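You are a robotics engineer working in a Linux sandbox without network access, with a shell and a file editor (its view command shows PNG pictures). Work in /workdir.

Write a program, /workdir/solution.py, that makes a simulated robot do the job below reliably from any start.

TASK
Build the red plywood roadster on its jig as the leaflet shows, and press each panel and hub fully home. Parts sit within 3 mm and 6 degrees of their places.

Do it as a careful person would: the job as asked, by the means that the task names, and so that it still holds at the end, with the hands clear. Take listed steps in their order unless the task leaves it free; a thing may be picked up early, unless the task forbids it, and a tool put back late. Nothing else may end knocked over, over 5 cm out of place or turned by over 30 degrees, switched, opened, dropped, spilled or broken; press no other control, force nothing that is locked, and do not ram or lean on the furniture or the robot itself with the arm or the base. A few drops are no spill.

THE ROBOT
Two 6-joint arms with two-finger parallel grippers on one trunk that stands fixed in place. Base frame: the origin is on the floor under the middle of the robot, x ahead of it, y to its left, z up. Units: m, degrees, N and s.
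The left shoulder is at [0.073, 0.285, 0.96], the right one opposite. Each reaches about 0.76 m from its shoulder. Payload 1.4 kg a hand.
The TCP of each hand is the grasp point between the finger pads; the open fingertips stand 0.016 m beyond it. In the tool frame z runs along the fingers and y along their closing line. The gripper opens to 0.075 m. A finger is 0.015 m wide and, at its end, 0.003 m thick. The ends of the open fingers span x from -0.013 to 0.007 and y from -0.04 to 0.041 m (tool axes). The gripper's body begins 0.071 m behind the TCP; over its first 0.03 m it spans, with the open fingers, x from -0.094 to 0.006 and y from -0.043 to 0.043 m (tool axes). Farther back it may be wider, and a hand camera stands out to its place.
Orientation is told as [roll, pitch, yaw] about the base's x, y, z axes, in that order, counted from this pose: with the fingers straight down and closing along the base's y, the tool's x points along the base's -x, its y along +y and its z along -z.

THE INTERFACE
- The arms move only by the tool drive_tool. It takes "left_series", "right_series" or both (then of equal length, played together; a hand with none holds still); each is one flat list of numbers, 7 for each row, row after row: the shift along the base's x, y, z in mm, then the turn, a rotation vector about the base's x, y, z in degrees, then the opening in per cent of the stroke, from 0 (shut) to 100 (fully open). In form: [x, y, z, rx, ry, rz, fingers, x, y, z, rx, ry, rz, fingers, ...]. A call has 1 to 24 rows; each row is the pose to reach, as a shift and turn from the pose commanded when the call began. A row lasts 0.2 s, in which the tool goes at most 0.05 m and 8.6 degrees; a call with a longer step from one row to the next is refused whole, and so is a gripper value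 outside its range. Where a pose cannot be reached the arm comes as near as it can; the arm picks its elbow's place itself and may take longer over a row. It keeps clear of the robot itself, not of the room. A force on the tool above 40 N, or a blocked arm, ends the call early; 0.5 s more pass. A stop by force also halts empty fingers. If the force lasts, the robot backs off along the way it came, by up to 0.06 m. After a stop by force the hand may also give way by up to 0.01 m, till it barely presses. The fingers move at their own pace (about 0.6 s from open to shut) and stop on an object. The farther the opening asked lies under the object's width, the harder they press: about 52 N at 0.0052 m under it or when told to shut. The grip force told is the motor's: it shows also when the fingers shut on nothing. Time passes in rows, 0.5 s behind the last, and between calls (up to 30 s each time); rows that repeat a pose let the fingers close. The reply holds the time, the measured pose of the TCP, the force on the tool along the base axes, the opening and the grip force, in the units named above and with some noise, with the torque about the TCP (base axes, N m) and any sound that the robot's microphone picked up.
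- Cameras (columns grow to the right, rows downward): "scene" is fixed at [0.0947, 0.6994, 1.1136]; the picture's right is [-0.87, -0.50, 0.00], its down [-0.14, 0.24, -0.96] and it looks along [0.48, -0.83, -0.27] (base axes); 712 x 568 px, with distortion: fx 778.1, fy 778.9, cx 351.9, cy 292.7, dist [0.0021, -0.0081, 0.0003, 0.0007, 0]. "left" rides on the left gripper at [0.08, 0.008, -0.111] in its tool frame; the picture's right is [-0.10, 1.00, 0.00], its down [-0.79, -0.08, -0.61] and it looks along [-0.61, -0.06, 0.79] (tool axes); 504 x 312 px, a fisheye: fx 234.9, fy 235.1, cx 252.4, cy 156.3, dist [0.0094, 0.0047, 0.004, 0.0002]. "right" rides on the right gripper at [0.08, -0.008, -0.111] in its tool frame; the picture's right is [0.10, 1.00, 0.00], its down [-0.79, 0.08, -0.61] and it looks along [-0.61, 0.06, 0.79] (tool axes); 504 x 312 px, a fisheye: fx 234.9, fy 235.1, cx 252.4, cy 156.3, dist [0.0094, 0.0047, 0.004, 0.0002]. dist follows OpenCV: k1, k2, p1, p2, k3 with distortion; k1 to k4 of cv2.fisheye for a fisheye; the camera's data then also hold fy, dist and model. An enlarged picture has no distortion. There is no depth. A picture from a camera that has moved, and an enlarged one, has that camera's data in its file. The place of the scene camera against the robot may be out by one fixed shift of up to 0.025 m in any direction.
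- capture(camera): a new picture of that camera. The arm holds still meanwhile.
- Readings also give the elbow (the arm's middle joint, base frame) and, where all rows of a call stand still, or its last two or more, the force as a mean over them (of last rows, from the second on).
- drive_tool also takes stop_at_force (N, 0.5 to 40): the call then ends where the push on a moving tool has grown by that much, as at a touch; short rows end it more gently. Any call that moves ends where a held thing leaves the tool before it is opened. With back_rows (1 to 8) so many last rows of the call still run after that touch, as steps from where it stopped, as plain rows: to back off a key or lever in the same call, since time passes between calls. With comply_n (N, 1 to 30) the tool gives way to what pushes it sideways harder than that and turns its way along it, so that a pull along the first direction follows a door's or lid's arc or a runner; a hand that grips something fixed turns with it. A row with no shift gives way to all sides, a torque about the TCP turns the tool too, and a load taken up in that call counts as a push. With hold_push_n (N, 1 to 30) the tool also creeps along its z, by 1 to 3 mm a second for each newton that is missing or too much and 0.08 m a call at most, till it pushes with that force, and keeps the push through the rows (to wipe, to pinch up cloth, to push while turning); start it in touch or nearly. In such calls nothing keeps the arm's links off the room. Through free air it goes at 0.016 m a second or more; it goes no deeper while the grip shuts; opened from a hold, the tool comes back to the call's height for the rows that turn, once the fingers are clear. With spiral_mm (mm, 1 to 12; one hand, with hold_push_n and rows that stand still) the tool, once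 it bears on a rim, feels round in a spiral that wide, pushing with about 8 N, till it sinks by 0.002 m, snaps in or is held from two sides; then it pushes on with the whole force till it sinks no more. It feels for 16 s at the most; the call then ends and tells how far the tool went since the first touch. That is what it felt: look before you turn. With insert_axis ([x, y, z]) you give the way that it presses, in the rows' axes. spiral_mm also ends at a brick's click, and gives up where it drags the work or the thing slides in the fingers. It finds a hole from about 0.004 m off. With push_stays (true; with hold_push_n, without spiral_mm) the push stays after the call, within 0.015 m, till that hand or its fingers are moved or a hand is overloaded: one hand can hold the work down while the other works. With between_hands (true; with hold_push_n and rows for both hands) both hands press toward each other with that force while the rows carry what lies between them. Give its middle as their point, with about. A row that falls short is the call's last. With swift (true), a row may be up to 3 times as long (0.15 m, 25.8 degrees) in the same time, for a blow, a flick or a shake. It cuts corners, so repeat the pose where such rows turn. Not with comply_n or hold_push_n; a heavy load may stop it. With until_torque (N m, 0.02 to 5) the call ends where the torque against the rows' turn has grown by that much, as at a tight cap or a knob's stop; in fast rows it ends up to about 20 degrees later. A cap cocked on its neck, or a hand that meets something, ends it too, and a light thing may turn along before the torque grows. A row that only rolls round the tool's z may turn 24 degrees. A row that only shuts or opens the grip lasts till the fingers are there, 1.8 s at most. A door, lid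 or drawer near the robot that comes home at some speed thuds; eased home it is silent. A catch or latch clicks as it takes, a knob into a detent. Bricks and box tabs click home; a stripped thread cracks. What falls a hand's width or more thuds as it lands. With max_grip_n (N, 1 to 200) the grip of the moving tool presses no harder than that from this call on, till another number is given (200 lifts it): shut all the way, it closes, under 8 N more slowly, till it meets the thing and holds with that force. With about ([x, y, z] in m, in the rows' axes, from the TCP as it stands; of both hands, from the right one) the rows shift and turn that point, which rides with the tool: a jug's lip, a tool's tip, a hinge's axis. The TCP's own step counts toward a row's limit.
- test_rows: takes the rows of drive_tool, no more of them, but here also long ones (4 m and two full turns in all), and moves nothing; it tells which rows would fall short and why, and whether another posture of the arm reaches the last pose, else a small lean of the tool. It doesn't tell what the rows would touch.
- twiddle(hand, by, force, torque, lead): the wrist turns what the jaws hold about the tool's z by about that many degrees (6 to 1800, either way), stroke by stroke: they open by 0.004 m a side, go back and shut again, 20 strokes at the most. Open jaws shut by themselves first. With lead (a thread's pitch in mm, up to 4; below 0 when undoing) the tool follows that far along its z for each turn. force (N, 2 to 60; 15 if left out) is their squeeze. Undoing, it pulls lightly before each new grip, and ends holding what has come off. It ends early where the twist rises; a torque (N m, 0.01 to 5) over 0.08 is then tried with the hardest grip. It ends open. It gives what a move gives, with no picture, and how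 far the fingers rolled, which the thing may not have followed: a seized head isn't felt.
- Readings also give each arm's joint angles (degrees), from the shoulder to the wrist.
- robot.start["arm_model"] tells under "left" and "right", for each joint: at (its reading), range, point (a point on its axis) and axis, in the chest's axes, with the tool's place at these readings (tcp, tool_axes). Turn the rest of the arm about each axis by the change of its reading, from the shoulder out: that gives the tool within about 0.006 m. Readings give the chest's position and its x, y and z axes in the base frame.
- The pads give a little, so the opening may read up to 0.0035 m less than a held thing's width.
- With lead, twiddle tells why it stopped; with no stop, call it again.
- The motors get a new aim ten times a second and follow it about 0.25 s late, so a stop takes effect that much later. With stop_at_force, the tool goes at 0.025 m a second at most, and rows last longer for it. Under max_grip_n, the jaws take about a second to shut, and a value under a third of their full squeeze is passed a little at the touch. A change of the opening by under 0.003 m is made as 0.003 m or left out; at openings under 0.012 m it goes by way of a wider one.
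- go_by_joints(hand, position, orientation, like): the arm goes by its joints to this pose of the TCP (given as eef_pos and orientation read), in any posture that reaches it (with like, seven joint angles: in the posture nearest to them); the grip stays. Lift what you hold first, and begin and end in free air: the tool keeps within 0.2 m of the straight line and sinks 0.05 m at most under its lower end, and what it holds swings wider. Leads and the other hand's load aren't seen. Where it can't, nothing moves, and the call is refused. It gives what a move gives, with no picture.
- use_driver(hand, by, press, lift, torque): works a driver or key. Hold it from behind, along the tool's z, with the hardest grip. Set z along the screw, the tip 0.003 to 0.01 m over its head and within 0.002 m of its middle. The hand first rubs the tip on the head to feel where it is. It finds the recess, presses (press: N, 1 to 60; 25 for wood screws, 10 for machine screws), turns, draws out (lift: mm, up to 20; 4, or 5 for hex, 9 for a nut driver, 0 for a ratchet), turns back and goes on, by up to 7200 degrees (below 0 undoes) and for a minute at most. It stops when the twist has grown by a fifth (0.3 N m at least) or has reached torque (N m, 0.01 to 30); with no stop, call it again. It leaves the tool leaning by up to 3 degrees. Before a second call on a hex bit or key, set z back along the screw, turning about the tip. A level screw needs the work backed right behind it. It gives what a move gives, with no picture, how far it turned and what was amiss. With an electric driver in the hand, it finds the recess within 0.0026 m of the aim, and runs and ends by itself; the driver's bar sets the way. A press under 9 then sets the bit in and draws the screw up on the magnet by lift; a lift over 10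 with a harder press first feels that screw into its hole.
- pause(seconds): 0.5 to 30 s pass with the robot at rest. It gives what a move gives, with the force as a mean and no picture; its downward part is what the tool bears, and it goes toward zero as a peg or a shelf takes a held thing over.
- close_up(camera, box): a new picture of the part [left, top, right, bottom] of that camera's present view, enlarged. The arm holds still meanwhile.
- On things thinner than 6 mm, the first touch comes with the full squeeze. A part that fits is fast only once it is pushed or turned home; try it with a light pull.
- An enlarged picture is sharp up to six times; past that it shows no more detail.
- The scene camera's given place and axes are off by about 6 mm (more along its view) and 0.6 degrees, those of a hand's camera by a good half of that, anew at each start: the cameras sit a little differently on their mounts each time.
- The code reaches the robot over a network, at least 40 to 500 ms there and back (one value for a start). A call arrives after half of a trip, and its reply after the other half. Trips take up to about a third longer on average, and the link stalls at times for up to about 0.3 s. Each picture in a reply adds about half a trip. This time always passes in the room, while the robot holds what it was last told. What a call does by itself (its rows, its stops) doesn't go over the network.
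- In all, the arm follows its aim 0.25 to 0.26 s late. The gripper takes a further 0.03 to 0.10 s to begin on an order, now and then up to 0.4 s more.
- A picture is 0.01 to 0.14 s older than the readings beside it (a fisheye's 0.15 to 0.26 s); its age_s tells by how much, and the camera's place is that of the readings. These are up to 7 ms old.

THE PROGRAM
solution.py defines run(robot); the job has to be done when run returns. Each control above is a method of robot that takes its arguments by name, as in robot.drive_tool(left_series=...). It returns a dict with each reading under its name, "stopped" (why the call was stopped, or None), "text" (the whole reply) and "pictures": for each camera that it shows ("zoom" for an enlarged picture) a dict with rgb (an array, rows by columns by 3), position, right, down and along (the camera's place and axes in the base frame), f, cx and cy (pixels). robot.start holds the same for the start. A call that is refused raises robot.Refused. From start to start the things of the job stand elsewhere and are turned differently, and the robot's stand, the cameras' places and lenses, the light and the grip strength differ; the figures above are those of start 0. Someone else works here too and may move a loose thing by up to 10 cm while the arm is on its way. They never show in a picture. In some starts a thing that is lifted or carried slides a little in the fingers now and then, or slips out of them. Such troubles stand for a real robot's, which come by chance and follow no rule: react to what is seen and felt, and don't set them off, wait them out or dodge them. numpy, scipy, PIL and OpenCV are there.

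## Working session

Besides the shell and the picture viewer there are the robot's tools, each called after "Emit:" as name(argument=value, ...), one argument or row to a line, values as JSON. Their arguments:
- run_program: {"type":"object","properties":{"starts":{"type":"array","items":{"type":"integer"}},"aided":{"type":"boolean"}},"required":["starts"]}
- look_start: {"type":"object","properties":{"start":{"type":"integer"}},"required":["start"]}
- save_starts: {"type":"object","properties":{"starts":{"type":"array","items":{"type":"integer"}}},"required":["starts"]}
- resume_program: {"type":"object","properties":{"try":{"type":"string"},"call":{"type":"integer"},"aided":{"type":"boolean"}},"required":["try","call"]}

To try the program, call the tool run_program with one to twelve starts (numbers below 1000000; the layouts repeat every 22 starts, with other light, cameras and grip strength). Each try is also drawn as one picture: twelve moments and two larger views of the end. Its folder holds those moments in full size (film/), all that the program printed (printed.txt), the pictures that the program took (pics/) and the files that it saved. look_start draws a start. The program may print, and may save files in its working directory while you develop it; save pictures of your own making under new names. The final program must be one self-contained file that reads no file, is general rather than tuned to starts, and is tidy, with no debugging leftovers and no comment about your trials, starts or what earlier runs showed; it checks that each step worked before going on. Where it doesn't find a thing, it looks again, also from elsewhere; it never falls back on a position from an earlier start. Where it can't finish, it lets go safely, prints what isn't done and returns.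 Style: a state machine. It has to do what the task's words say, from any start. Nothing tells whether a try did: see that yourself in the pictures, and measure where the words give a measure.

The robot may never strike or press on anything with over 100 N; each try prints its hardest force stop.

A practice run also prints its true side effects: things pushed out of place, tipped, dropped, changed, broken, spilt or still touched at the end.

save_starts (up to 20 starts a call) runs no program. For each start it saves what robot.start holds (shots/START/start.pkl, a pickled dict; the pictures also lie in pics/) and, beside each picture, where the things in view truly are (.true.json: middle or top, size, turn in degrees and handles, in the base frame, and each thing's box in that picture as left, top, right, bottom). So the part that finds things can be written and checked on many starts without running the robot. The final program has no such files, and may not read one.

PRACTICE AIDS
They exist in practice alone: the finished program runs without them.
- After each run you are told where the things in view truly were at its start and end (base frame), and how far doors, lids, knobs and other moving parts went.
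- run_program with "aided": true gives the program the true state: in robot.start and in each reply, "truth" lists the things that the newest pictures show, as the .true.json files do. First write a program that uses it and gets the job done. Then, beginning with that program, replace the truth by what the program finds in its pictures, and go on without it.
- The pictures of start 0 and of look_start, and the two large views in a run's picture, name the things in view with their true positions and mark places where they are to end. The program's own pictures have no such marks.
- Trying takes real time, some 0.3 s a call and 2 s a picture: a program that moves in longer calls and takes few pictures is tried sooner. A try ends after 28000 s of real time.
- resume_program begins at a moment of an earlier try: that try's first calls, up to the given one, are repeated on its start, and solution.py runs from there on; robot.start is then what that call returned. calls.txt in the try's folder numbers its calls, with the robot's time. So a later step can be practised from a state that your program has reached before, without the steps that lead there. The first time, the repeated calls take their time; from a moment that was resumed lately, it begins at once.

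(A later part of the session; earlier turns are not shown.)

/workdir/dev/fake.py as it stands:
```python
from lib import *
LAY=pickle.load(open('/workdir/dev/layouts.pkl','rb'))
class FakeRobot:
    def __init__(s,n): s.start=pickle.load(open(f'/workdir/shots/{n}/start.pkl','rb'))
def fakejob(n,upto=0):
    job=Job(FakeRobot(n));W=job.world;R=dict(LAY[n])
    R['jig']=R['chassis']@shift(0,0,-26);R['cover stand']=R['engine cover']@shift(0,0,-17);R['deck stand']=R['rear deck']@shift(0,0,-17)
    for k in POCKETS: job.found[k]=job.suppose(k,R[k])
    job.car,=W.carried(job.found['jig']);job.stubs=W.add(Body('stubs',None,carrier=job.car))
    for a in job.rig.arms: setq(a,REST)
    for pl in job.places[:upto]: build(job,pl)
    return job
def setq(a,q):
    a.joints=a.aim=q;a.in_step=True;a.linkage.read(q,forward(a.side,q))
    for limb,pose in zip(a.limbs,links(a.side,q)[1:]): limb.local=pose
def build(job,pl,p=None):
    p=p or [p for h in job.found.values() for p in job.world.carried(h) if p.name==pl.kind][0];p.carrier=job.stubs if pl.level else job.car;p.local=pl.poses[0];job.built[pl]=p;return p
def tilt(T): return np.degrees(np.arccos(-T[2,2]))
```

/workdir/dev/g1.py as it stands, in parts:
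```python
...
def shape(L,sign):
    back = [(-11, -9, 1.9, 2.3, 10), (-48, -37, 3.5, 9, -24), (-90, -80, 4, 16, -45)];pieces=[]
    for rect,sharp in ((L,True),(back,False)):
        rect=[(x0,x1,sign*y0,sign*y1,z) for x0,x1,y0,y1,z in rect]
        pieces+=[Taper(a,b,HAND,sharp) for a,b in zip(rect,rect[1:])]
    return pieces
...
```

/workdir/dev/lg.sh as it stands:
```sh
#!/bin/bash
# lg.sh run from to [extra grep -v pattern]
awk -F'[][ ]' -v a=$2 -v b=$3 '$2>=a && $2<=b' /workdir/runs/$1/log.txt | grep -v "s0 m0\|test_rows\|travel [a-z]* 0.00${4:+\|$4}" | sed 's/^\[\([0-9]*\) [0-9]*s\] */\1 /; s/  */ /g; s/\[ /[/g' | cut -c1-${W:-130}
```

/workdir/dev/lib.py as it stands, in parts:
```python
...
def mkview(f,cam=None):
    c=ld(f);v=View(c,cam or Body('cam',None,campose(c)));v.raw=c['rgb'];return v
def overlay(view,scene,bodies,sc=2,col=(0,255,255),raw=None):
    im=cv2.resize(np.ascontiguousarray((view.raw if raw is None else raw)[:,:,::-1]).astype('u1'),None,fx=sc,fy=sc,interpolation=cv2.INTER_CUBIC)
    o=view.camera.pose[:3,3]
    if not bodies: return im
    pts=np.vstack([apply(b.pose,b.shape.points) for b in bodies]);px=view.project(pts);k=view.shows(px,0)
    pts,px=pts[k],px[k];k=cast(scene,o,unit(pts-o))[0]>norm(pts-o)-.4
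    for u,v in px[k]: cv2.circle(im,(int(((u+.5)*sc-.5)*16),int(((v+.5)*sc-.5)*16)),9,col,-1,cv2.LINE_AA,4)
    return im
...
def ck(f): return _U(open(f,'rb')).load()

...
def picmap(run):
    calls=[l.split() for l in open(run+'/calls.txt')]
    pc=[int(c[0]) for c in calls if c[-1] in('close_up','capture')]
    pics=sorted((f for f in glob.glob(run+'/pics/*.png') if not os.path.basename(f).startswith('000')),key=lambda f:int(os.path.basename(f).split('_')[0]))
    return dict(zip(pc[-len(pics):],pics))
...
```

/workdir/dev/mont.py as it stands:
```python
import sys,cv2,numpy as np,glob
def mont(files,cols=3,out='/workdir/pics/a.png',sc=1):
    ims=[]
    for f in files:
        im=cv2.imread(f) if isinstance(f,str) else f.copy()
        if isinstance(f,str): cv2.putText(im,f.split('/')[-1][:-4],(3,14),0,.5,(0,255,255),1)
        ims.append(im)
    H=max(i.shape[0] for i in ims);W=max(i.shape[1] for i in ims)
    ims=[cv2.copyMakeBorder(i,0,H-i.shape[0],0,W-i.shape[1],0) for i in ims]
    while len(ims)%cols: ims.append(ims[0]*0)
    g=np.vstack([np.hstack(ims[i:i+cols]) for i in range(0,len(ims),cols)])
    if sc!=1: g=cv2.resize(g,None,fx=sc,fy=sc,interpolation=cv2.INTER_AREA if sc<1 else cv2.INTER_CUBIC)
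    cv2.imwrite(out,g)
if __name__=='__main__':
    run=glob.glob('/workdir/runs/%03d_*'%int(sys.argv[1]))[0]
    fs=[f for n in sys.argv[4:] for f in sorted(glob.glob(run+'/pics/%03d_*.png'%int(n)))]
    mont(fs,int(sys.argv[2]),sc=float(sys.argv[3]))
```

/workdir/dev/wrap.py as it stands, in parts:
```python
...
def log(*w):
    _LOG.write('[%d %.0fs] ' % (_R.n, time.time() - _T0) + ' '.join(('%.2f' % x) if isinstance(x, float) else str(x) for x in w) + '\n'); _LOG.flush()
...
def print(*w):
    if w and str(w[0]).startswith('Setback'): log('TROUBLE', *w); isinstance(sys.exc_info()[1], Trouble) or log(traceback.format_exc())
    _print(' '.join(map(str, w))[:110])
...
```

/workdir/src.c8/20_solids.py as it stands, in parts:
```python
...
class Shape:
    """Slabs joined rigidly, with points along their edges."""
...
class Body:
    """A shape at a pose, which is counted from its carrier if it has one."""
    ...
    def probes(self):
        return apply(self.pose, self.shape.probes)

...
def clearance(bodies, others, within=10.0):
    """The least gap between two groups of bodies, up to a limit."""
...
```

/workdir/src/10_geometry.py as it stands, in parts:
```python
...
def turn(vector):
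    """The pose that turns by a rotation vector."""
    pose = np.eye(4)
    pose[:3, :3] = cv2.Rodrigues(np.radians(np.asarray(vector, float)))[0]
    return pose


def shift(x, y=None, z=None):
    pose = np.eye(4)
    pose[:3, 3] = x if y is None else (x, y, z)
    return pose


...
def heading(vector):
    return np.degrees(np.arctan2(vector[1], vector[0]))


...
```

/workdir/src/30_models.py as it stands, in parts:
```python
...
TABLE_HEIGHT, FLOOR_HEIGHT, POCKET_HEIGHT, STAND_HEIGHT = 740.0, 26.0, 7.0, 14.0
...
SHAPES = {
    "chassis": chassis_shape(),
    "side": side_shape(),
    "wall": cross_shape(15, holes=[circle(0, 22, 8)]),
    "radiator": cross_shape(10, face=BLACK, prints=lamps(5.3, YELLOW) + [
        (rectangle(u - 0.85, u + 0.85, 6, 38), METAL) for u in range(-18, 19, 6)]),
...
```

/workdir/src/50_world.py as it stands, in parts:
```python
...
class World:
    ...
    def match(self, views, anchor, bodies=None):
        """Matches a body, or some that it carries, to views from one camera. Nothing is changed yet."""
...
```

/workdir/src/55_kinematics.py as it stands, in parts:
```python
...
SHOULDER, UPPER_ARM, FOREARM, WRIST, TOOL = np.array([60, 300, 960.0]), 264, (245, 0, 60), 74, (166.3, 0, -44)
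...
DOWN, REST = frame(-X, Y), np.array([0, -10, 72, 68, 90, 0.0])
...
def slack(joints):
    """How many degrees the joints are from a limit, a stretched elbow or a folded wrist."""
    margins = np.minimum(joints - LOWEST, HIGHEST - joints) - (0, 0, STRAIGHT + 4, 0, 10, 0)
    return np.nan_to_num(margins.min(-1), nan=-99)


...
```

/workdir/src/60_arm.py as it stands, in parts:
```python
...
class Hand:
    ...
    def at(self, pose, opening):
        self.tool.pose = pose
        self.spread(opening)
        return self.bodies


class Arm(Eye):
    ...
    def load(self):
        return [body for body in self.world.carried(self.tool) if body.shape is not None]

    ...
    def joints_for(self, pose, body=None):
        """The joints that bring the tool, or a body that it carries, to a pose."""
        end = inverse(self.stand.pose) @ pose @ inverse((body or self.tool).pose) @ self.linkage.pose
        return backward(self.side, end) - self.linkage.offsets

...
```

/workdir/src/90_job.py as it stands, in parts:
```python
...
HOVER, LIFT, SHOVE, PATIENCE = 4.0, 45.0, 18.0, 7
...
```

View /tmp/m.png

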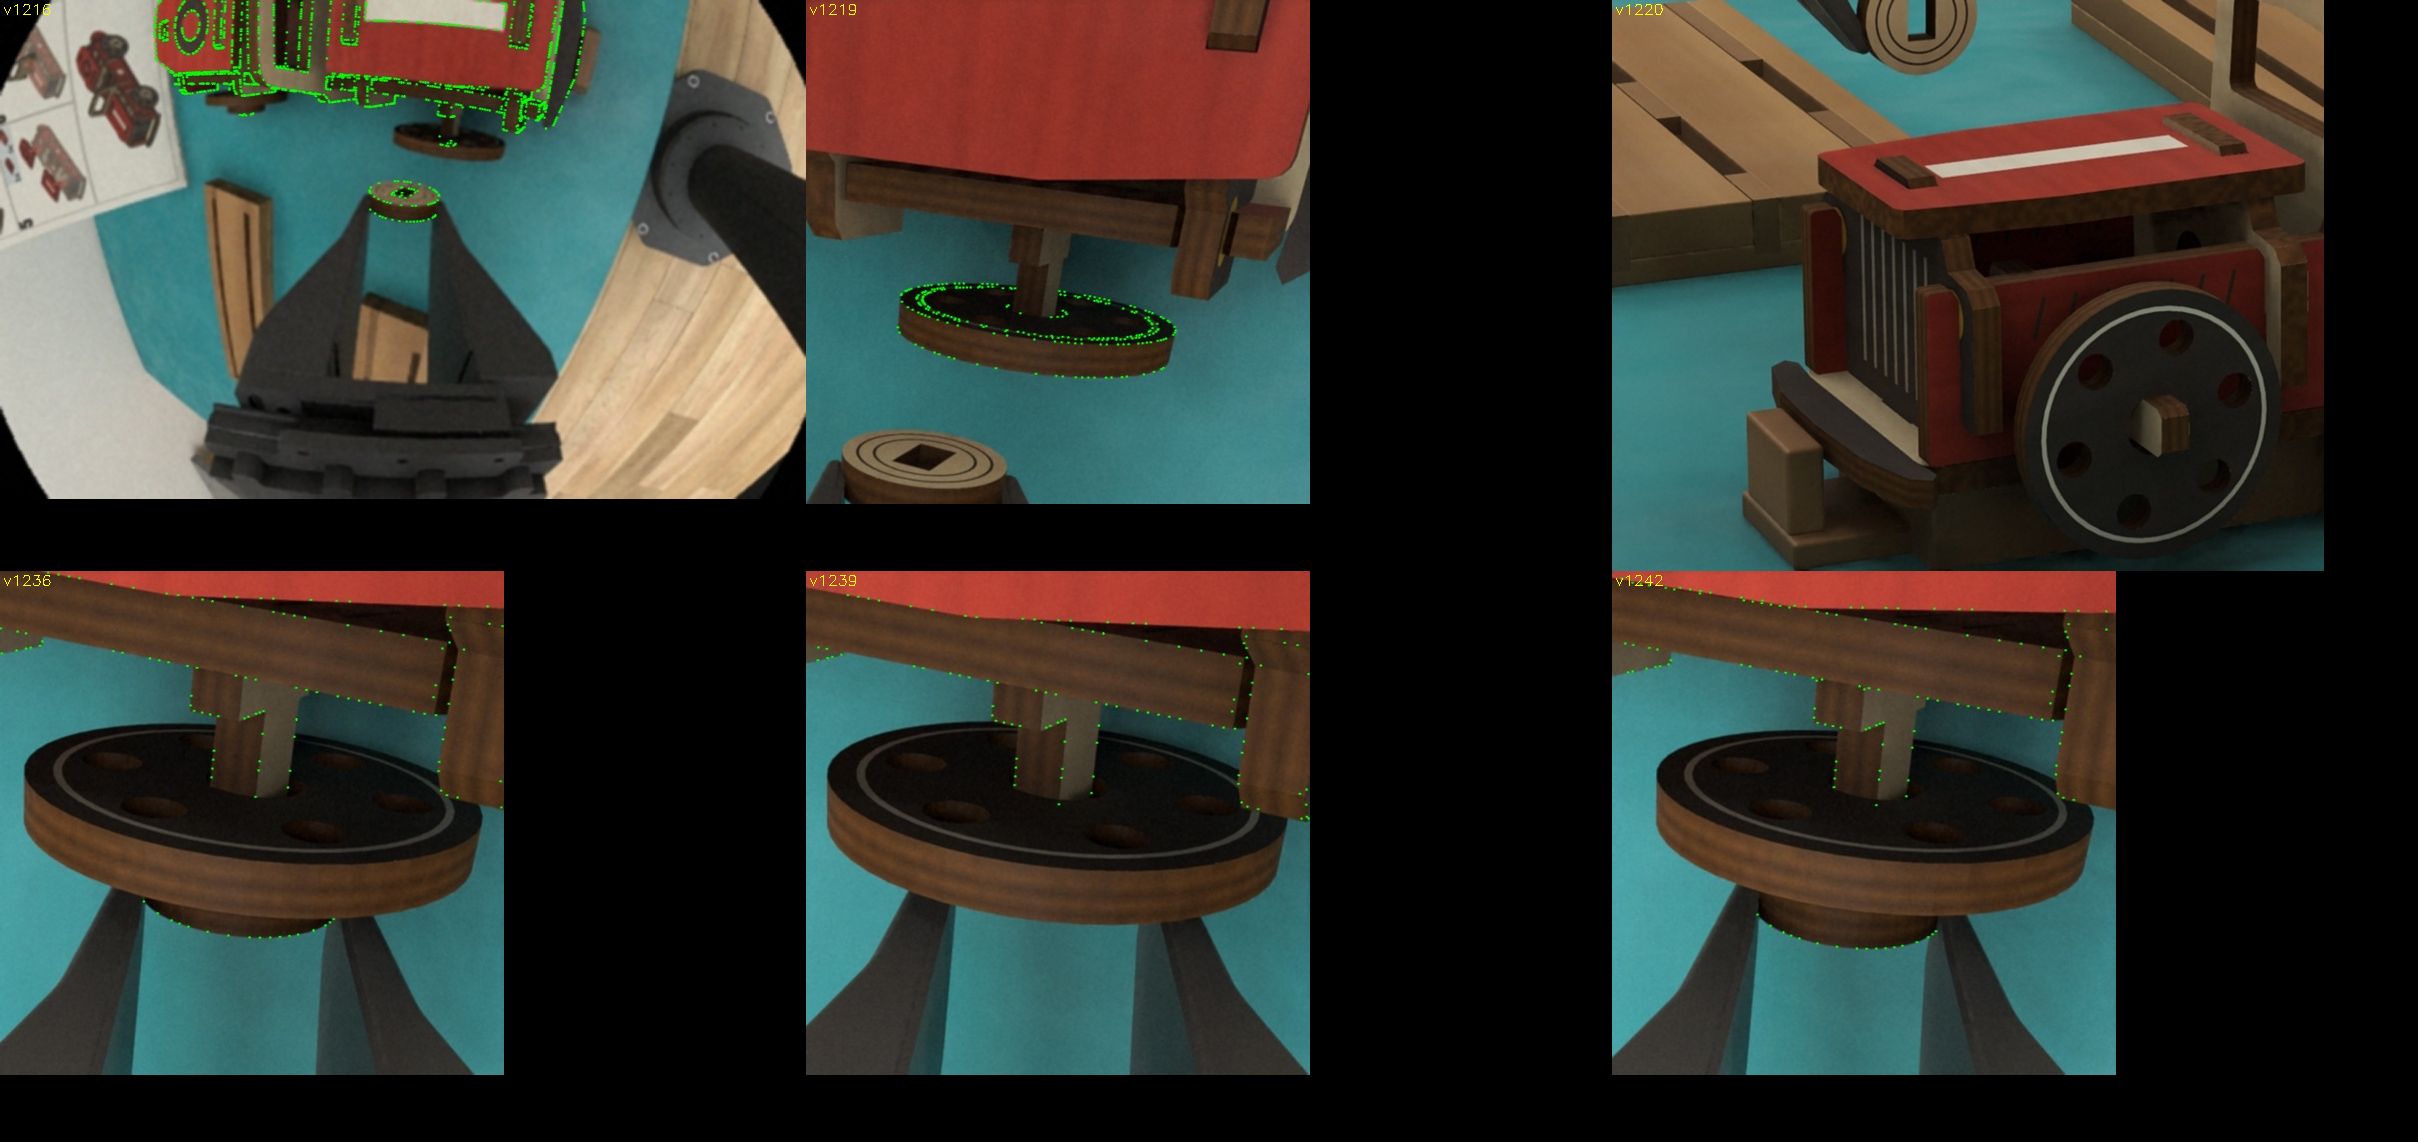

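```bash
cd /workdir; for r in runs/04[1256]_start*; do echo -n "$r: "; grep -B3 "wheel there" $r/log.txt | grep "see wheel [ZS]" | sed 's/.*\[ *\(.*\)\]/\1/' | awk '{printf "%s ", $2}'; echo; done; W=150 dev/lg.sh 046_start148 915 1168 | grep -E "==|STATE (press|let_go|regr)|askew|!!" | head -60
```

```text
runs/041_start66: 
runs/041_start67: 
runs/041_start68: 
runs/041_start75: 
runs/041_start78: 
runs/041_start80: 
runs/041_start84: 
runs/041_start85: 
runs/042_start100: 0.8 0. -0.3 -0.3 -0.1 0. 0.2 -0.1 
runs/042_start101: 0. 0.4 0. 0. 0.2 0. 0. 0. -0.1 0. 0. 0. 0.1 0. -0. 0. -0.1 0. 
runs/042_start102: -0.2 0. -0.4 0.1 0.3 0. -0.9 -0.1 
runs/042_start103: 0.4 0.4 -0.9 0. 0.9 -0.1 -0.4 0. 
runs/042_start106: 1.7 0. 0.1 -0.1 0.7 0. 0.3 -0.2 
runs/042_start108: 0.9 0. -0.8 -0.1 0.9 0. -0.5 -0.3 
runs/042_start109: 1. 0. -0.4 -0.3 0. 0. -0.2 0. 0.1 0. -0.1 0. -0.1 0. 0. 0. 0.1 0. -0.1 0. 
runs/042_start89: -0. 0.5 -0.1 0. -0.8 0. 0. 0.4 -0.7 0. 
runs/042_start95: 0.2 0. 0. -0.4 -0.1 0. -0.2 -0.3 
runs/042_start96: 0. 0. -0.3 -0.3 -0.1 0. -0. -0.2 
runs/045_start130: 
runs/045_start131: 
runs/045_start132: 
runs/045_start133: 
runs/045_start135: 
runs/045_start137: 
runs/045_start140: 
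runs/045_start142: 
runs/046_start143: 0.2 0. 0.1 -0.5 0.6 0. 0.1 -0.5 
runs/046_start144: 1.3 -0.1 -0.3 0. 0.2 0.2 -0. 0. 
runs/046_start145: 0.3 0. -0.1 -0.2 -0.3 0. -0.5 -0.4 
runs/046_start146: 0. 0. -0.5 -0. 0.6 0. -0.5 -0.3 
runs/046_start147: -0.1 0.3 -0.6 0. 0.6 -0.1 -0. 0. 
runs/046_start148: -0.2 0. -0.2 -0.4 10. 0. 
runs/046_start149: 
runs/046_start150: 0.7 -0. -1.2 0. 0. 0.2 -0.1 0. 
runs/046_start151: 0.6 0. 0. -0.3 0.7 0. 0. -0.4 
runs/046_start152: 0.6 0. -0.3 -0.3 0.8 0. -0.5 -0.3 
runs/046_start153: 
915 == final front left wheel True False [-0.4 0.1 -0.6 0.5 -0.7 -0.8]
915 == front right wheel 3.40 ['right', 'right']
932 == width 5.10 6 [1.16 0.55 -0.07 -0.22 -0.39 0.09]
970 STATE let_go front right wheel t=1484
979 == final front right wheel True False [-0.3 -0. -0.8 0.1 -2.2 -0.1]
979 == rear left hub 10.20 ['right', 'right']
996 == width 5.10 6 [0.47 -1.31 0.79 -0.12 -0.12 -0.13]
1002 == rear left hub 9.60 ['right', 'right']
1019 == width 24.20 26 [-0.65 -0.45 0.84 0.2 0.02 0.09]
1064 STATE press rear left hub t=1636
1066 == push 14 False [-0. 0.8 1. 0.4 0.2 0.1] 24.20
1068 !! drive_tool None ['heard: snap']
1068 == push 20 True [-0.4 -1.3 1.1 0.5 0.3 0.6] 24.20
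1068 STATE let_go rear left hub t=1646
1078 == final rear left hub True True [0. -0. -0. 0. -0. -0.]
1078 == rear right hub 9.20 ['right', 'right']
1092 == width 5.10 6 [-0.31 -0.02 -0.19 -0.47 0.5 -0.22]
1098 == rear right hub 7.40 ['right', 'right']
1112 == width 24.20 26 [0.4 0.73 0.88 -0.26 0.33 0.14]
1152 STATE press rear right hub t=1781
1154 == push 14 False [1. -1.6 -0.6 -0.2 -1.2 -2.4] 24.20
1156 == push 20 False [1.5 -0.7 -1.2 -0.3 -1.3 -2.4] 24.20
1158 !! drive_tool None ['heard: snap']
1158 == push 26 True [1.9 1.7 -1.3 -0.1 -1.4 -2.2] 24.20
1158 STATE let_go rear right hub t=1794
1168 == final rear right hub True True [0. -0.1 -0. -0. -0. -0.1]
1168 == front left hub 9.30 ['right', 'right']
```

```bash
cd /workdir/dev; ls ../runs/046_start148/ck12*; cat lib.py | head -40; cat > t1.py <<'E'
from lib import *
j=ck('/workdir/runs/046_start148/ck1249.pkl')[1]
import lib
g=lib.__dict__
arm=j.arm;part=arm.load[0];obs=j.obstacles()
print([b.name for b in obs][:5], j.state)
obstacles=obs[1:]
normal = (part.local @ part.shape.slabs[0].pose)[:3, 2]
print(normal, part.local[:3,3])
leans = [turn(angle * axis) @ DOWN for angle in (0, 25, -25, 45, -45) for axis in (X, Y)]
leans.sort(key=lambda lean: -abs(lean[2, :3] @ normal))
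for lean, x, y in itertools.product(leans[::3], (340, 460), (300, 400)):
    tool = shift(x, y * arm.side, 0) @ turn(heading((x - SHOULDER[0], arm.side * (y - SHOULDER[1]))) * Z) @ lean
    bodies = arm.ghost.at(tool, arm.width + 8) + [Body(part.name, part.shape, part.local, arm.ghost.tool)]
    lowest = [body.probes[:, 2].min() for body in bodies]
    tool[2, 3] = TABLE_HEIGHT + 1.5 - min(lowest)
    arm.ghost.at(tool, arm.width)
    print(x,y,np.round(lowest),clearance(bodies, obstacles, 25),slack(arm.joints_for(np.array([tool, shift(LIFT * Z) @ tool]))).min())
E
python3 t1.py
```

```text
../runs/046_start148/ck1208.pkl
../runs/046_start148/ck1210.pkl
../runs/046_start148/ck1236.pkl
../runs/046_start148/ck1239.pkl
../runs/046_start148/ck1243.pkl
../runs/046_start148/ck1245.pkl
../runs/046_start148/ck1247.pkl
../runs/046_start148/ck1249.pkl
../runs/046_start148/ck1251.pkl
../runs/046_start148/ck1253.pkl
../runs/046_start148/ck1255.pkl
../runs/046_start148/ck1255_end.pkl
# loads the src files for offline work
import sys,json,os,glob,pickle,time
sys.path.insert(0,'/workdir/dev')
from mont import mont
UPTO=os.environ.get('UPTO','99')
for _f in sorted(glob.glob('/workdir/src/*.py')):
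    if os.path.basename(_f)[:2]<=UPTO: exec(compile(open(_f).read(),_f,'exec'))
np.set_printoptions(precision=2,suppress=True,linewidth=170)
def ld(f):
    c=json.load(open(f[:-4]+'.json'))
    for k in ('position','right','down','along'): c[k]=np.array(c[k])
    c['rgb']=cv2.imread(f)[:,:,::-1].copy();return c
def campose(c):
    U,_,Vt=np.linalg.svd(np.array([c['right'],c['down'],c['along']]).T)
    T=np.eye(4);T[:3,:3]=U@Vt;T[:3,3]=np.array(c['position'])*1000;return T
def mkview(f,cam=None):
    c=ld(f);v=View(c,cam or Body('cam',None,campose(c)));v.raw=c['rgb'];return v
def overlay(view,scene,bodies,sc=2,col=(0,255,255),raw=None):
    im=cv2.resize(np.ascontiguousarray((view.raw if raw is None else raw)[:,:,::-1]).astype('u1'),None,fx=sc,fy=sc,interpolation=cv2.INTER_CUBIC)
    o=view.camera.pose[:3,3]
    if not bodies: return im
    pts=np.vstack([apply(b.pose,b.shape.points) for b in bodies]);px=view.project(pts);k=view.shows(px,0)
    pts,px=pts[k],px[k];k=cast(scene,o,unit(pts-o))[0]>norm(pts-o)-.4
    for u,v in px[k]: cv2.circle(im,(int(((u+.5)*sc-.5)*16),int(((v+.5)*sc-.5)*16)),9,col,-1,cv2.LINE_AA,4)
    return im
def truth(s):
    th={}
    for cam in ('scene','left','right'):
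        for t in json.load(open(f'/workdir/shots/{s}/pics/000_{cam}.true.json'))['things']: th[(t['name'],tuple(t['centre']))]=t
    return list(th.values())
def racks(s):
    th=truth(s);g=lambda n:[t for t in th if n in t['name']];c=lambda n:np.mean([t['centre'] for t in g(n)],0)*1000
    o={}
    o['side rack']=shift(*c('body side')[:2],740)@turn([0,0,g('body side')[0]['yaw']+180])
    o['panel rack']=shift(*c('cross wall')[:2],740)@turn([0,0,g('cross wall')[0]['yaw']+90])
    o['wheel rack']=shift(*c('road wheel')[:2],740)@turn([0,0,g('road wheel')[0]['yaw']+90])@shift(-21,0,0)
    o['engine cover']=shift(c('engine'))@turn([0,0,g('engine')[0]['yaw']+90])
    o['rear deck']=shift(c('rear deck'))@turn([0,0,g('rear deck')[0]['yaw']+90])
    return o

['table', 'jig', 'chassis', 'wheel rack', 'wheel'] carry
[-0.98 -0.   -0.17] [ 4.43  0.04 16.06]
340 300 [-15. -15.  37.  10. -24.] 23.17405231012731 -10.35429142864901
340 400 [-15. -15.  37.  10. -24.] 12.62101959092044 -6.403717864566051
460 300 [-15. -15.  37.  10. -24.] -7.447915515727345 18.21729395112443
460 400 [-15. -15.  37.  10. -24.] -7.67863153547853 21.305711432171318
340 300 [-16. -16.  16.  97. -26.] 7.1661819584023085 22.71429073148316
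340 400 [-16. -16.  16.  97. -26.] 4.810556402727048 19.791550567520957
460 300 [-16. -16.  16.  97. -26.] -7.295404708672844 -99.0
460 400 [-16. -16.  16.  97. -26.] -7.779809338853692 -99.0
340 300 [-22.  -8.  37.  93. -28.] 9.864536275617102 39.04060365342532
340 400 [-22.  -8.  37.  93. -28.] 6.1221149652120594 43.74098340777408
460 300 [-22.  -8.  37.  93. -28.] -7.493026143120005 33.34076064148378
460 400 [-22.  -8.  37.  93. -28.] -7.467404332289561 31.05299284703063
340 300 [  0. -24.  12.  60. -25.] 6.229246435138567 32.423153345809986
340 400 [  0. -24.  12.  60. -25.] 4.1275013018381514 32.353952679322845
460 300 [  0. -24.  12.  60. -25.] -7.77089329053349 24.911779154798197
460 400 [  0. -24.  12.  60. -25.] -7.82144815344509 22.50879413247324
```

```bash
cd /workdir/dev; cat v2.py; cat sim.py; cat ed.py; cat wrap.py
```

```text
from lib import *
import glob,re
def bodies(side,j,w):
    h=Hand(Body('g',None),side); L=links(side,j)
    return h.at(L[-1],w)+[Body(n,SHAPES[n],p) for n,p in zip(("upper arm","forearm","wrist"),L[1:])]
def table(jl,jr,wl,wr):
    A,B=bodies(1,jl,wl),bodies(-1,jr,wr)
    r=sorted((round(float(clearance([a],[b],60)),1),a.name,b.name) for a in A for b in B)
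    return r[:3]
if __name__=='__main__':
  for run in sys.argv[1:]:
    D=[d for d in pickle.load(open(run+'/data.pkl','rb')) if d[2]=='send']
    st=[(int(m[1]),m[2],m[3]) for m in (re.match(r'\[(\d+) \d+s\] STATE (\w+) (.*) t=',l) for l in open(run+'/log.txt')) if m]
    for (n,s,name),(n2,s2,_) in zip(st,st[1:]):
        if s=='hand_over':
            job=ck('%s/ck%04d.pkl'%(run,n))[1]
            if job.state!='hand_over': continue
            J={a.name:a.joints for a in job.rig.arms}; best=None
            W={h.arm.name:h.grasp.width for h in job.route[:2]}; W[job.route[1].arm.name]=job.route[1].grasp.opening
            for d in D:
                if n<d[0]<=n2:
                    J[d[1]]=d[5]
                    if d[1]==job.route[1].arm.name:
                        t=table(J['left'],J['right'],W['left'],W['right'])
                        if best is None or t[0]<best[0]: best=t
            print(run[-12:],n,name,s2,best)
# kinematic dry run of the whole job (no physics, no vision)
from fake import *
import lib, traceback
G=lib.__dict__
V=int(os.environ.get('V',0))
def rep(*w):
    s=' '.join(map(str,w))
    if V or (w[0]=='  travel' and (w[2]>4 or w[3]<1.5)) or w[0]=='== shove' or (w[0]=='==' and (w[2]>9 or len(w[3])>2)): print('   ',JOB.place.name if JOB.place else '',JOB.state,'|',s[:110])
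G['note']=rep;Arm.synchronise=lambda s:None
def glide(s,path): setq(s,np.array(path[-1]))
def send(s,aims,**k): setq(s,np.array(aims[-1]))
def grip(s,o):
    s.opening=o;s.width=o if o>0 else JOB._w-.6;s.hand.spread(s.width)
Arm.glide=glide;Arm.send=send;Arm.grip=grip;Arm.nudge=lambda s,st:setq(s,s.joints+st);Arm.relax=lambda s:None
Arm.bearing=lambda s,poses,force,body=None,smooth=False:list(s.path(poses,body))
def can(s,a): s.rig.snapped|=JOB.state=='press';return True
Arm.can_aim=can;Arm.view=Eye.view=lambda s,p=None:None
def rec(s,*a,**k): f=Fit(1,100);f.good=True;return f
Cell.find_spin=lambda *a: None
Cell.recognise=rec;Job.has_gone=lambda s,w:False
_take=Job.take
def take(s,hold,*a,**k): s._w=hold.grasp.width;_take(s,hold,*a,**k)
Job.take=take
def perturb(job,n):
    if not os.environ.get('PERT'): return
    r=np.random.default_rng(n+int(os.environ['PERT']))
    for a in job.rig.arms:
        a.linkage.offsets=r.normal(0,(.7,.7,.7,1.4,1.4,1.4));a.stand.local=shift(r.normal(0,(4,3,2)))@twist(np.r_[0,0,0,r.normal(0,.4,3)],SHOULDER*(1,a.side,1));setq(a,REST)
for n in map(int,sys.argv[1:]) if __name__=="__main__" else ():
    JOB=job=fakejob(n);perturb(job,n);job.state='choose';t=time.time();print('layout',n,job.car.pose[:2,3].round(),flush=True)
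    try: job.run()
    except Exception: print(job.place.name,job.state,traceback.format_exc().splitlines()[-3:])
    print('    %.0fs'%(time.time()-t),flush=True)
def sub(f,a,b,n=1):
    f='/workdir/src/'+[x for x in __import__('os').listdir('/workdir/src') if x.startswith(str(f))][0] if isinstance(f,int) else f
    s=open(f).read(); assert a in s,(f,a); open(f,'w').write(s.replace(a,b,n))
def between(f,a,b,new):
    f='/workdir/src/'+[x for x in __import__('os').listdir('/workdir/src') if x.startswith(str(f))][0] if isinstance(f,int) else f
    s=open(f).read(); i=s.index(a); j=s.index(b,i+1) if b else len(s); open(f,'w').write(s[:i]+new+s[j:])


# ================================================================ development wrapper
import pickle, sys, types, os, time, traceback, json
np.set_printoptions(precision=2, suppress=True, linewidth=200)
_m = types.ModuleType('solmod'); sys.modules['solmod'] = _m
for _k, _v in list(globals().items()):
    if isinstance(_v, type) and _v.__module__ == Body.__module__ and _v.__module__ != 'builtins' or _k in ('Body','Shape'):
        setattr(_m, _k, _v)
_CLS = {k: v for k, v in globals().items() if isinstance(v, type) and getattr(v, '__module__', 0) == Body.__module__ and not k.startswith('_')}
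class _Proxy:
    def __init__(s, r, n): s.r, s.n, s.start, s.Refused, s.t = r, n, r.start, r.Refused, 0
    def __getattr__(s, name):
        def f(**k):
            r = getattr(s.r, name)(**k); s.n += 1; s.t = r.get('time', s.t); s.last = r
            extra = [l for l in r['text'].splitlines() if not l.startswith(('time', 'left_', 'right_', 'chest', 'taken')) and 'f, cx and cy' not in l and 'joints allow' not in l and not l.startswith('stops so')]
            if (extra or r['stopped']) and extra != ['every row is in reach']: log('!!', name, r['stopped'], extra)
            return r
        return f
class _P(pickle.Pickler):
    def persistent_id(s, o):
        if isinstance(o, _Proxy): return ('robot',)
        if isinstance(o, type) and _CLS.get(o.__name__) is o: return ('cls', o.__name__)
        if isinstance(o, np.ndarray) and o.ndim == 3 and o.size > 100000 and not OPT.get('dump'): return ('none',)
        if isinstance(o, Shape):
            for k, v in SHAPES.items():
                if v is o: return ('shape', k)
class _U(pickle.Unpickler):
    def persistent_load(s, p):
        return None if p[0] == 'none' else _R if p[0] == 'robot' else SHAPES[p[1]] if p[0] == 'shape' else _CLS[p[1]]
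_LOG = open('log.txt', 'w'); _T0 = time.time(); _DATA = []
def log(*w):
    _LOG.write('[%d %.0fs] ' % (_R.n, time.time() - _T0) + ' '.join(('%.2f' % x) if isinstance(x, float) else str(x) for x in w) + '\n'); _LOG.flush()
def _overlay(view, scene, bodies, im, col):
    o = view.camera.pose[:3, 3]; sc = im.shape[1] / view.size[0]
    pts = np.vstack([apply(b.pose, b.shape.points[::2]) for b in bodies]); px = view.project(pts); k = view.shows(px, 0)
    pts, px = pts[k], px[k]; k = cast(scene, o, unit(pts - o))[0] > norm(pts - o) - .4
    for u, v in px[k]: cv2.circle(im, (int(((u + .5) * sc - .5) * 16), int(((v + .5) * sc - .5) * 16)), 10, col, -1, cv2.LINE_AA, 4)
_vinit = View.__init__
def _vi(s, picture, camera):
    _vinit(s, picture, camera); s.n = _R.n
View.__init__ = _vi
_rec = Cell.recognise
def _recognise(s, views, anchor, bodies=None, *a, **k):
    before = inverse(views[0].camera.pose) @ anchor.pose; t = time.time()
    if OPT.get('dump'): _P(open('m%04d_%s.pkl' % (_R.n, anchor.name[:5].replace(' ', '')), 'wb')).dump((s.world, views, anchor, bodies))
    fit = _rec(s, views, anchor, bodies, *a, **k)
    d = np.zeros(6); sd = d
    if fit.doubt is not None:
        ab = shift(fit.pivot); d = difference(fit.camera.pose @ fit.seen @ inverse(before) @ inverse(fit.camera.pose) @ ab, ab); sd = np.sqrt(np.diag(fit.doubt))
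    log('  see', anchor.name, 'F' if views[0].bend is not None else 'S' if views[0].camera.carrier is None else 'Z', 'q%.2f s%.0f m%.0f' % (fit.quality, fit.support, fit.surprise), '' if fit.good else 'BAD', d.round(1))
    arm = ([a for a in s.rig.arms if a.camera is views[0].camera] + [None])[0]
    if fit.good and arm: _DATA.append((_R.n, arm.name, anchor.name, arm.joints.copy(), arm.linkage.reading.copy(), inverse(arm.linkage.reading) @ arm.tool.pose, fit.seen, arm.camera.local.copy()))
    for v in views:
        if not hasattr(v, 'im'): v.im = cv2.resize(np.clip(v.rgb[:, :, ::-1], 0, 255).astype('u1'), None, fx=1.6 if v.bend is not None else 1, fy=1.6 if v.bend is not None else 1, interpolation=cv2.INTER_CUBIC)
        _overlay(v, s.world.scene, bodies or [anchor], v.im, (255, 0, 255) if not fit.good else (0, 255, 255) if anchor.carrier is None else (0, 255, 0))
        cv2.imwrite('v%04d.jpg' % v.n, v.im)
    return fit
Cell.recognise = _recognise
_servo = Arm.servo
def _sv(s, goal, tol, body=None, *a, **k):
    n = _R.n; e0 = difference(goal, (body or s.tool).pose); r = _servo(s, goal, tol, body, *a, **k)
    log('  servo', s.name[0], e0.round(1), '->', difference(goal, (body or s.tool).pose).round(1), 'n', _R.n - n); return r
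Arm.servo = _sv
_send = Arm.send
def _sd(s, aims, **k):
    q0 = s.joints; _send(s, aims, **k); _DATA.append((_R.n, s.name, 'send', q0, np.array(aims), s.joints, s.force))
Arm.send = _sd
def note(*w): log(*w)
_print = print
def print(*w):
    if w and str(w[0]).startswith('Setback'): log('TROUBLE', *w); isinstance(sys.exc_info()[1], Trouble) or log(traceback.format_exc())
    _print(' '.join(map(str, w))[:110])
def save(s): _P(open('ck%04d.pkl' % _R.n, 'wb')).dump((_R.n, s)); log('STATE', s.state, s.place.name if getattr(s, 'place', None) else '', 't=%.0f' % _R.t)
_run = run
def run(robot):
    global _R
    _R = _Proxy(robot, 0); job = None
    try:
        if OPT.get('ck'):
            n, job = _U(open(OPT['ck'], 'rb')).load(); _R.n = n
            for a in job.rig.arms: a.lens.camera = a.camera; vars(a).setdefault('handicap', 0)
            vars(job).setdefault('shoved', [])
            for k, (p, q) in enumerate(zip(job.places, leaflet())): vars(p).update(vars(q)); p.behind = job.places[k - 4] if k > 12 else None
            vars(job).setdefault('stumble', None)
            for a in job.rig.arms:
                if len(a.limbs) == 2: a.limbs.insert(0, job.world.add(Body('upper arm', SHAPES['upper arm'], links(a.side, a.joints)[1])))
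            for k, v in OPT.get('set', {}).items(): setattr(job, k, v)
        else: job = Job(_R)
        step = Job.step
        def st(s):
            save(s)
            if OPT.get('until') and eval(OPT['until']): raise SystemExit
            step(s)
        Job.step = st
        if 'experiment' in globals(): experiment(job)
        else: job.run()
    except SystemExit: pass
    except Exception: log(traceback.format_exc()); print(traceback.format_exc().splitlines()[-1][:200])
    if job: _P(open('ck%04d_end.pkl' % _R.n, 'wb')).dump((_R.n, job))
    pickle.dump(_DATA, open('data.pkl', 'wb')); log('END'); print('calls', _R.n, 'real %.0f' % (time.time() - _T0), 'sim', _R.t)
```

```bash
cd /workdir; W=200 dev/lg.sh 046_start153 0 400 "see " | grep -n -E "==|TROUBLE|STATE|!!|travel" | head -40; cat dev/w2.py | head -30
```

```text
1:0 STATE survey t=0
9:39 STATE choose t=52
10:39 == left side 22.30 ['left', 'right', 'right']
11:39 STATE pick left side t=52
14:59 == width 59.30 60.60 [0.49 0.75 0.88 -0.1 -0.34 0.07]
15:61 STATE carry left side t=98
18:63 STATE hand_over left side t=98
19:75 !! drive_tool None ['right hand out of reach, approached as far as the arm can: row 1 (row 1: the arm would meet the other arm; short by 0.006 m and 1.0 degrees)']
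20:75 TROUBLE Setback in hand_over: the right arm stopped: time: 116.7
21:75 STATE recover left side t=117
22:78 !! drive_tool None ['right hand out of reach, approached as far as the arm can: row 1 (row 1: the arm would meet the other arm; short by 0.003 m and 0.0 degrees)']
23:78 TROUBLE Setback in recover: the right arm stopped: time: 120.0
24:78 STATE recover left side t=120
25:81 STATE carry left side t=125
28:83 STATE hand_over left side t=125
29:93 !! drive_tool None ['right hand out of reach, approached as far as the arm can: row 15 (row 15: the arm would meet the other arm; short by 0.004 m and 1.0 degrees)']
30:93 TROUBLE Setback in hand_over: the right arm stopped: time: 141.2
31:93 STATE recover left side t=141
32:93 STATE carry left side t=141
35:95 STATE hand_over left side t=141
36:98 !! drive_tool None ['right hand out of reach, approached as far as the arm can: row 1 (row 1: the arm would meet the other arm; short by 0.014 m and 2.0 degrees)']
37:98 TROUBLE Setback in hand_over: the right arm stopped: time: 145.5
38:98 STATE recover left side t=146
39:98 STATE carry left side t=146
42:100 STATE hand_over left side t=146
43:103 !! drive_tool None ['right hand out of reach, approached as far as the arm can: row 1 (row 1: the arm would meet the other arm; short by 0.014 m and 2.0 degrees)']
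44:103 TROUBLE Setback in hand_over: the right arm stopped: time: 149.8
45:103 STATE recover left side t=150
46:103 STATE carry left side t=150
49:105 STATE hand_over left side t=150
50:108 !! drive_tool None ['right hand out of reach, approached as far as the arm can: row 1 (row 1: the arm would meet the other arm; short by 0.014 m and 2.0 degrees)']
51:108 TROUBLE Setback in hand_over: the right arm stopped: time: 154.1
52:108 STATE recover left side t=154
53:108 STATE carry left side t=154
56:110 STATE hand_over left side t=154
57:110 TROUBLE Setback in hand_over: no grasp on the side will do
58:110 STATE recover left side t=154
59:110 STATE carry left side t=154
62:112 STATE hand_over left side t=154
63:115 !! drive_tool None ['right hand out of reach, approached as far as the arm can: row 1 (row 1: the arm would meet the other arm; short by 0.015 m and 2.0 degrees)']
import glob,re
for f in sorted(glob.glob('../runs/04[1-6]_start*/log.txt')):
    st=name=None; o=[]
    for l in open(f):
        m=re.search(r'STATE (\w+) (.*) t=',l)
        if m: st,name=m[1],m[2]
        if name=='windscreen':
            m=re.search(r'== width ([\d.]+) ([\d.]+) \[(.*)\]',l)
            if m: v=[float(x) for x in m[3].split()]; o.append('%s w%.1f/%.0f d%.0f'%(st[:4],float(m[1]),float(m[2]),sum(x*x for x in v[:3])**.5))
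            m=re.search(r'held off plan by \[(.*)\]',l)
            if m: o.append('z%.1f'%float(m[1].split()[2]))
            if 'TROUBLE' in l: o.append('T')
    if o: print(f[8:-8].replace('_start','_'),' '.join(o)[:150])
```

```bash
cd /workdir/dev; sed -n 40,80p lib.py; grep -n "STATE.*windscreen" ../runs/046_start14[345]/log.txt | head -30; cat ../src/47_stray.py | sed -n 95,141p
```

```text
class _U(pickle.Unpickler):
    def persistent_load(s,p): return None if p[0] in ('robot','none') else SHAPES[p[1]] if p[0]=='shape' else globals()[p[1]]
def ck(f): return _U(open(f,'rb')).load()

import functools
@functools.cache
def picmap(run):
    calls=[l.split() for l in open(run+'/calls.txt')]
    pc=[int(c[0]) for c in calls if c[-1] in('close_up','capture')]
    pics=sorted((f for f in glob.glob(run+'/pics/*.png') if not os.path.basename(f).startswith('000')),key=lambda f:int(os.path.basename(f).split('_')[0]))
    return dict(zip(pc[-len(pics):],pics))
def note(*w): pass
../runs/046_start143/log.txt:753:[607 818s] STATE pick windscreen t=734
../runs/046_start143/log.txt:769:[626 834s] STATE carry windscreen t=766
../runs/046_start143/log.txt:774:[628 836s] STATE offer windscreen t=766
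../runs/046_start143/log.txt:797:[644 856s] STATE insert windscreen t=784
../runs/046_start143/log.txt:818:[657 876s] STATE press windscreen t=797
../runs/046_start143/log.txt:821:[659 880s] STATE let_go windscreen t=802
../runs/046_start143/log.txt:826:[665 888s] STATE check windscreen t=810
../runs/046_start143/log.txt:834:[668 890s] STATE choose windscreen t=810
../runs/046_start144/log.txt:735:[622 872s] STATE pick windscreen t=812
../runs/046_start144/log.txt:751:[642 889s] STATE carry windscreen t=845
../runs/046_start144/log.txt:756:[644 891s] STATE offer windscreen t=845
../runs/046_start144/log.txt:774:[656 908s] STATE insert windscreen t=860
../runs/046_start144/log.txt:795:[669 930s] STATE press windscreen t=875
../runs/046_start144/log.txt:798:[671 934s] STATE let_go windscreen t=879
../runs/046_start144/log.txt:803:[677 941s] STATE check windscreen t=888
../runs/046_start144/log.txt:811:[680 943s] STATE choose windscreen t=888
../runs/046_start145/log.txt:902:[778 1173s] STATE pick windscreen t=1172
../runs/046_start145/log.txt:918:[795 1191s] STATE carry windscreen t=1206
../runs/046_start145/log.txt:923:[797 1193s] STATE offer windscreen t=1206
../runs/046_start145/log.txt:941:[812 1209s] STATE insert windscreen t=1225
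../runs/046_start145/log.txt:968:[830 1242s] STATE press windscreen t=1249
../runs/046_start145/log.txt:972:[834 1251s] STATE let_go windscreen t=1257
../runs/046_start145/log.txt:977:[840 1260s] STATE check windscreen t=1266
../runs/046_start145/log.txt:985:[843 1264s] STATE choose windscreen t=1266
    points, areas, colours = patches(slab)

    def scores(spots, turns):
        axes = turns.as_matrix().transpose(0, 2, 1)
        placed = spots[:, None] + points @ axes
        gaps = relief.gaps(placed)
        fit = sum(clue.score(placed, areas @ axes, colours) for clue in clues)
        return (fit - 0.02 * np.maximum(gaps.min(1) - 2, 0) - 0.05 * np.clip(-gaps - 2, 0, 10).mean(1)
                - 0.2 * (norm(spots[:, :2] - near[:2]) / reach) ** 2)

    spots = np.vstack([clue.spots([slab.face, slab.rim], 1500) for clue in clues])
    tilts = RANDOM.uniform(-70, 110, len(spots)).clip(0, 90) + RANDOM.choice((0, 180), len(spots))
    yaws = RANDOM.uniform(0, 360, (2, len(spots)))
    turns = Rotation.from_euler("zxz", np.c_[yaws[0], tilts, yaws[1]], degrees=True)
    best = np.argsort(-scores(spots, turns))[:150]
    for size in np.geomspace(1, 0.05, 26):
        spots, turns = np.repeat(spots[best], 10, 0), turns[np.repeat(best, 10)]
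        steps = size * RANDOM.normal(size=(len(spots), 6)) * (RANDOM.random((len(spots), 6)) < 0.5)
        steps[::10] = 0
        spots, turns = spots + 0.35 * shape.radius * steps[:, :3], Rotation.from_rotvec(0.6 * steps[:, 3:]) * turns
        values = scores(spots, turns)
        best = np.arange(0, len(spots), 10) + values.reshape(-1, 10).argmax(1)
        best = best[np.argsort(-values[best])][:int(50 + 100 * size)]
    centring = shift(-(slab.low + slab.high) / 2) @ inverse(slab.pose)
    return [frame(*turns[index].as_matrix().T[:2], spots[index]) @ centring for index in best[values[best] > 0.1]]


def distinct(shape, poses, count):
    """The first few of some poses that differ in where they put a shape's edges."""
    chosen, points = [], shape.probes[::1 + len(shape.probes) // 150]
    for pose in poses:
        gaps = (norm(apply(inverse(other) @ pose, points)[:, None] - shape.probes).min(1).mean() for other in chosen)
        if len(chosen) < count and all(gap > 2.5 for gap in gaps):
            chosen.append(pose)
    return chosen


def reversed_pose(part, pose):
    return pose @ turn(180 * REVERSIBLE.get(part.name, 0 * Z))


def readings(part, pose, last):
    """What an outline at a pose may mean. A hub's hole may be turned any way. A part that looks alike either way
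    round is taken to have turned as little as may be since its last pose."""
    if part.name == "hub":
        return [pose @ turn(angle * Y) for angle in range(0, 180, 30)]
    return [min(pose, reversed_pose(part, pose), key=lambda way: norm(difference(way, last)[3:]))]
```

```bash
cd /workdir/dev; cat > t2.py <<'E'
from lib import *
import re
out=[]
for r in sys.argv[1:]:
    run='/workdir/runs/'+r
    pm=picmap(run)
    n=[int(m[1]) for m in (re.match(r'\[(\d+) \d+s\] STATE (\w+) windscreen',l) for l in open(run+'/log.txt')) if m and m[2]=='offer'][0]
    job=ck('%s/ck%04d.pkl'%(run,n))[1]
    part=job.part
    for k,cam in ((n-1,job.rig.overseer.camera),(n,job.arm.camera)):
        v=mkview(pm[k],cam)
        b=Body('w',Shape(*SHAPES['windscreen'].slabs),part.pose)
        im=overlay(v,[b],[b],1)
        f='/tmp/w_%s_%d.png'%(r[-3:],k);cv2.imwrite(f,im);out.append(f)
mont(out,4,'/tmp/m.png',0.8)
E
python3 t2.py 046_start143 046_start144 046_start145 046_start146
```

```text
(no output)
```

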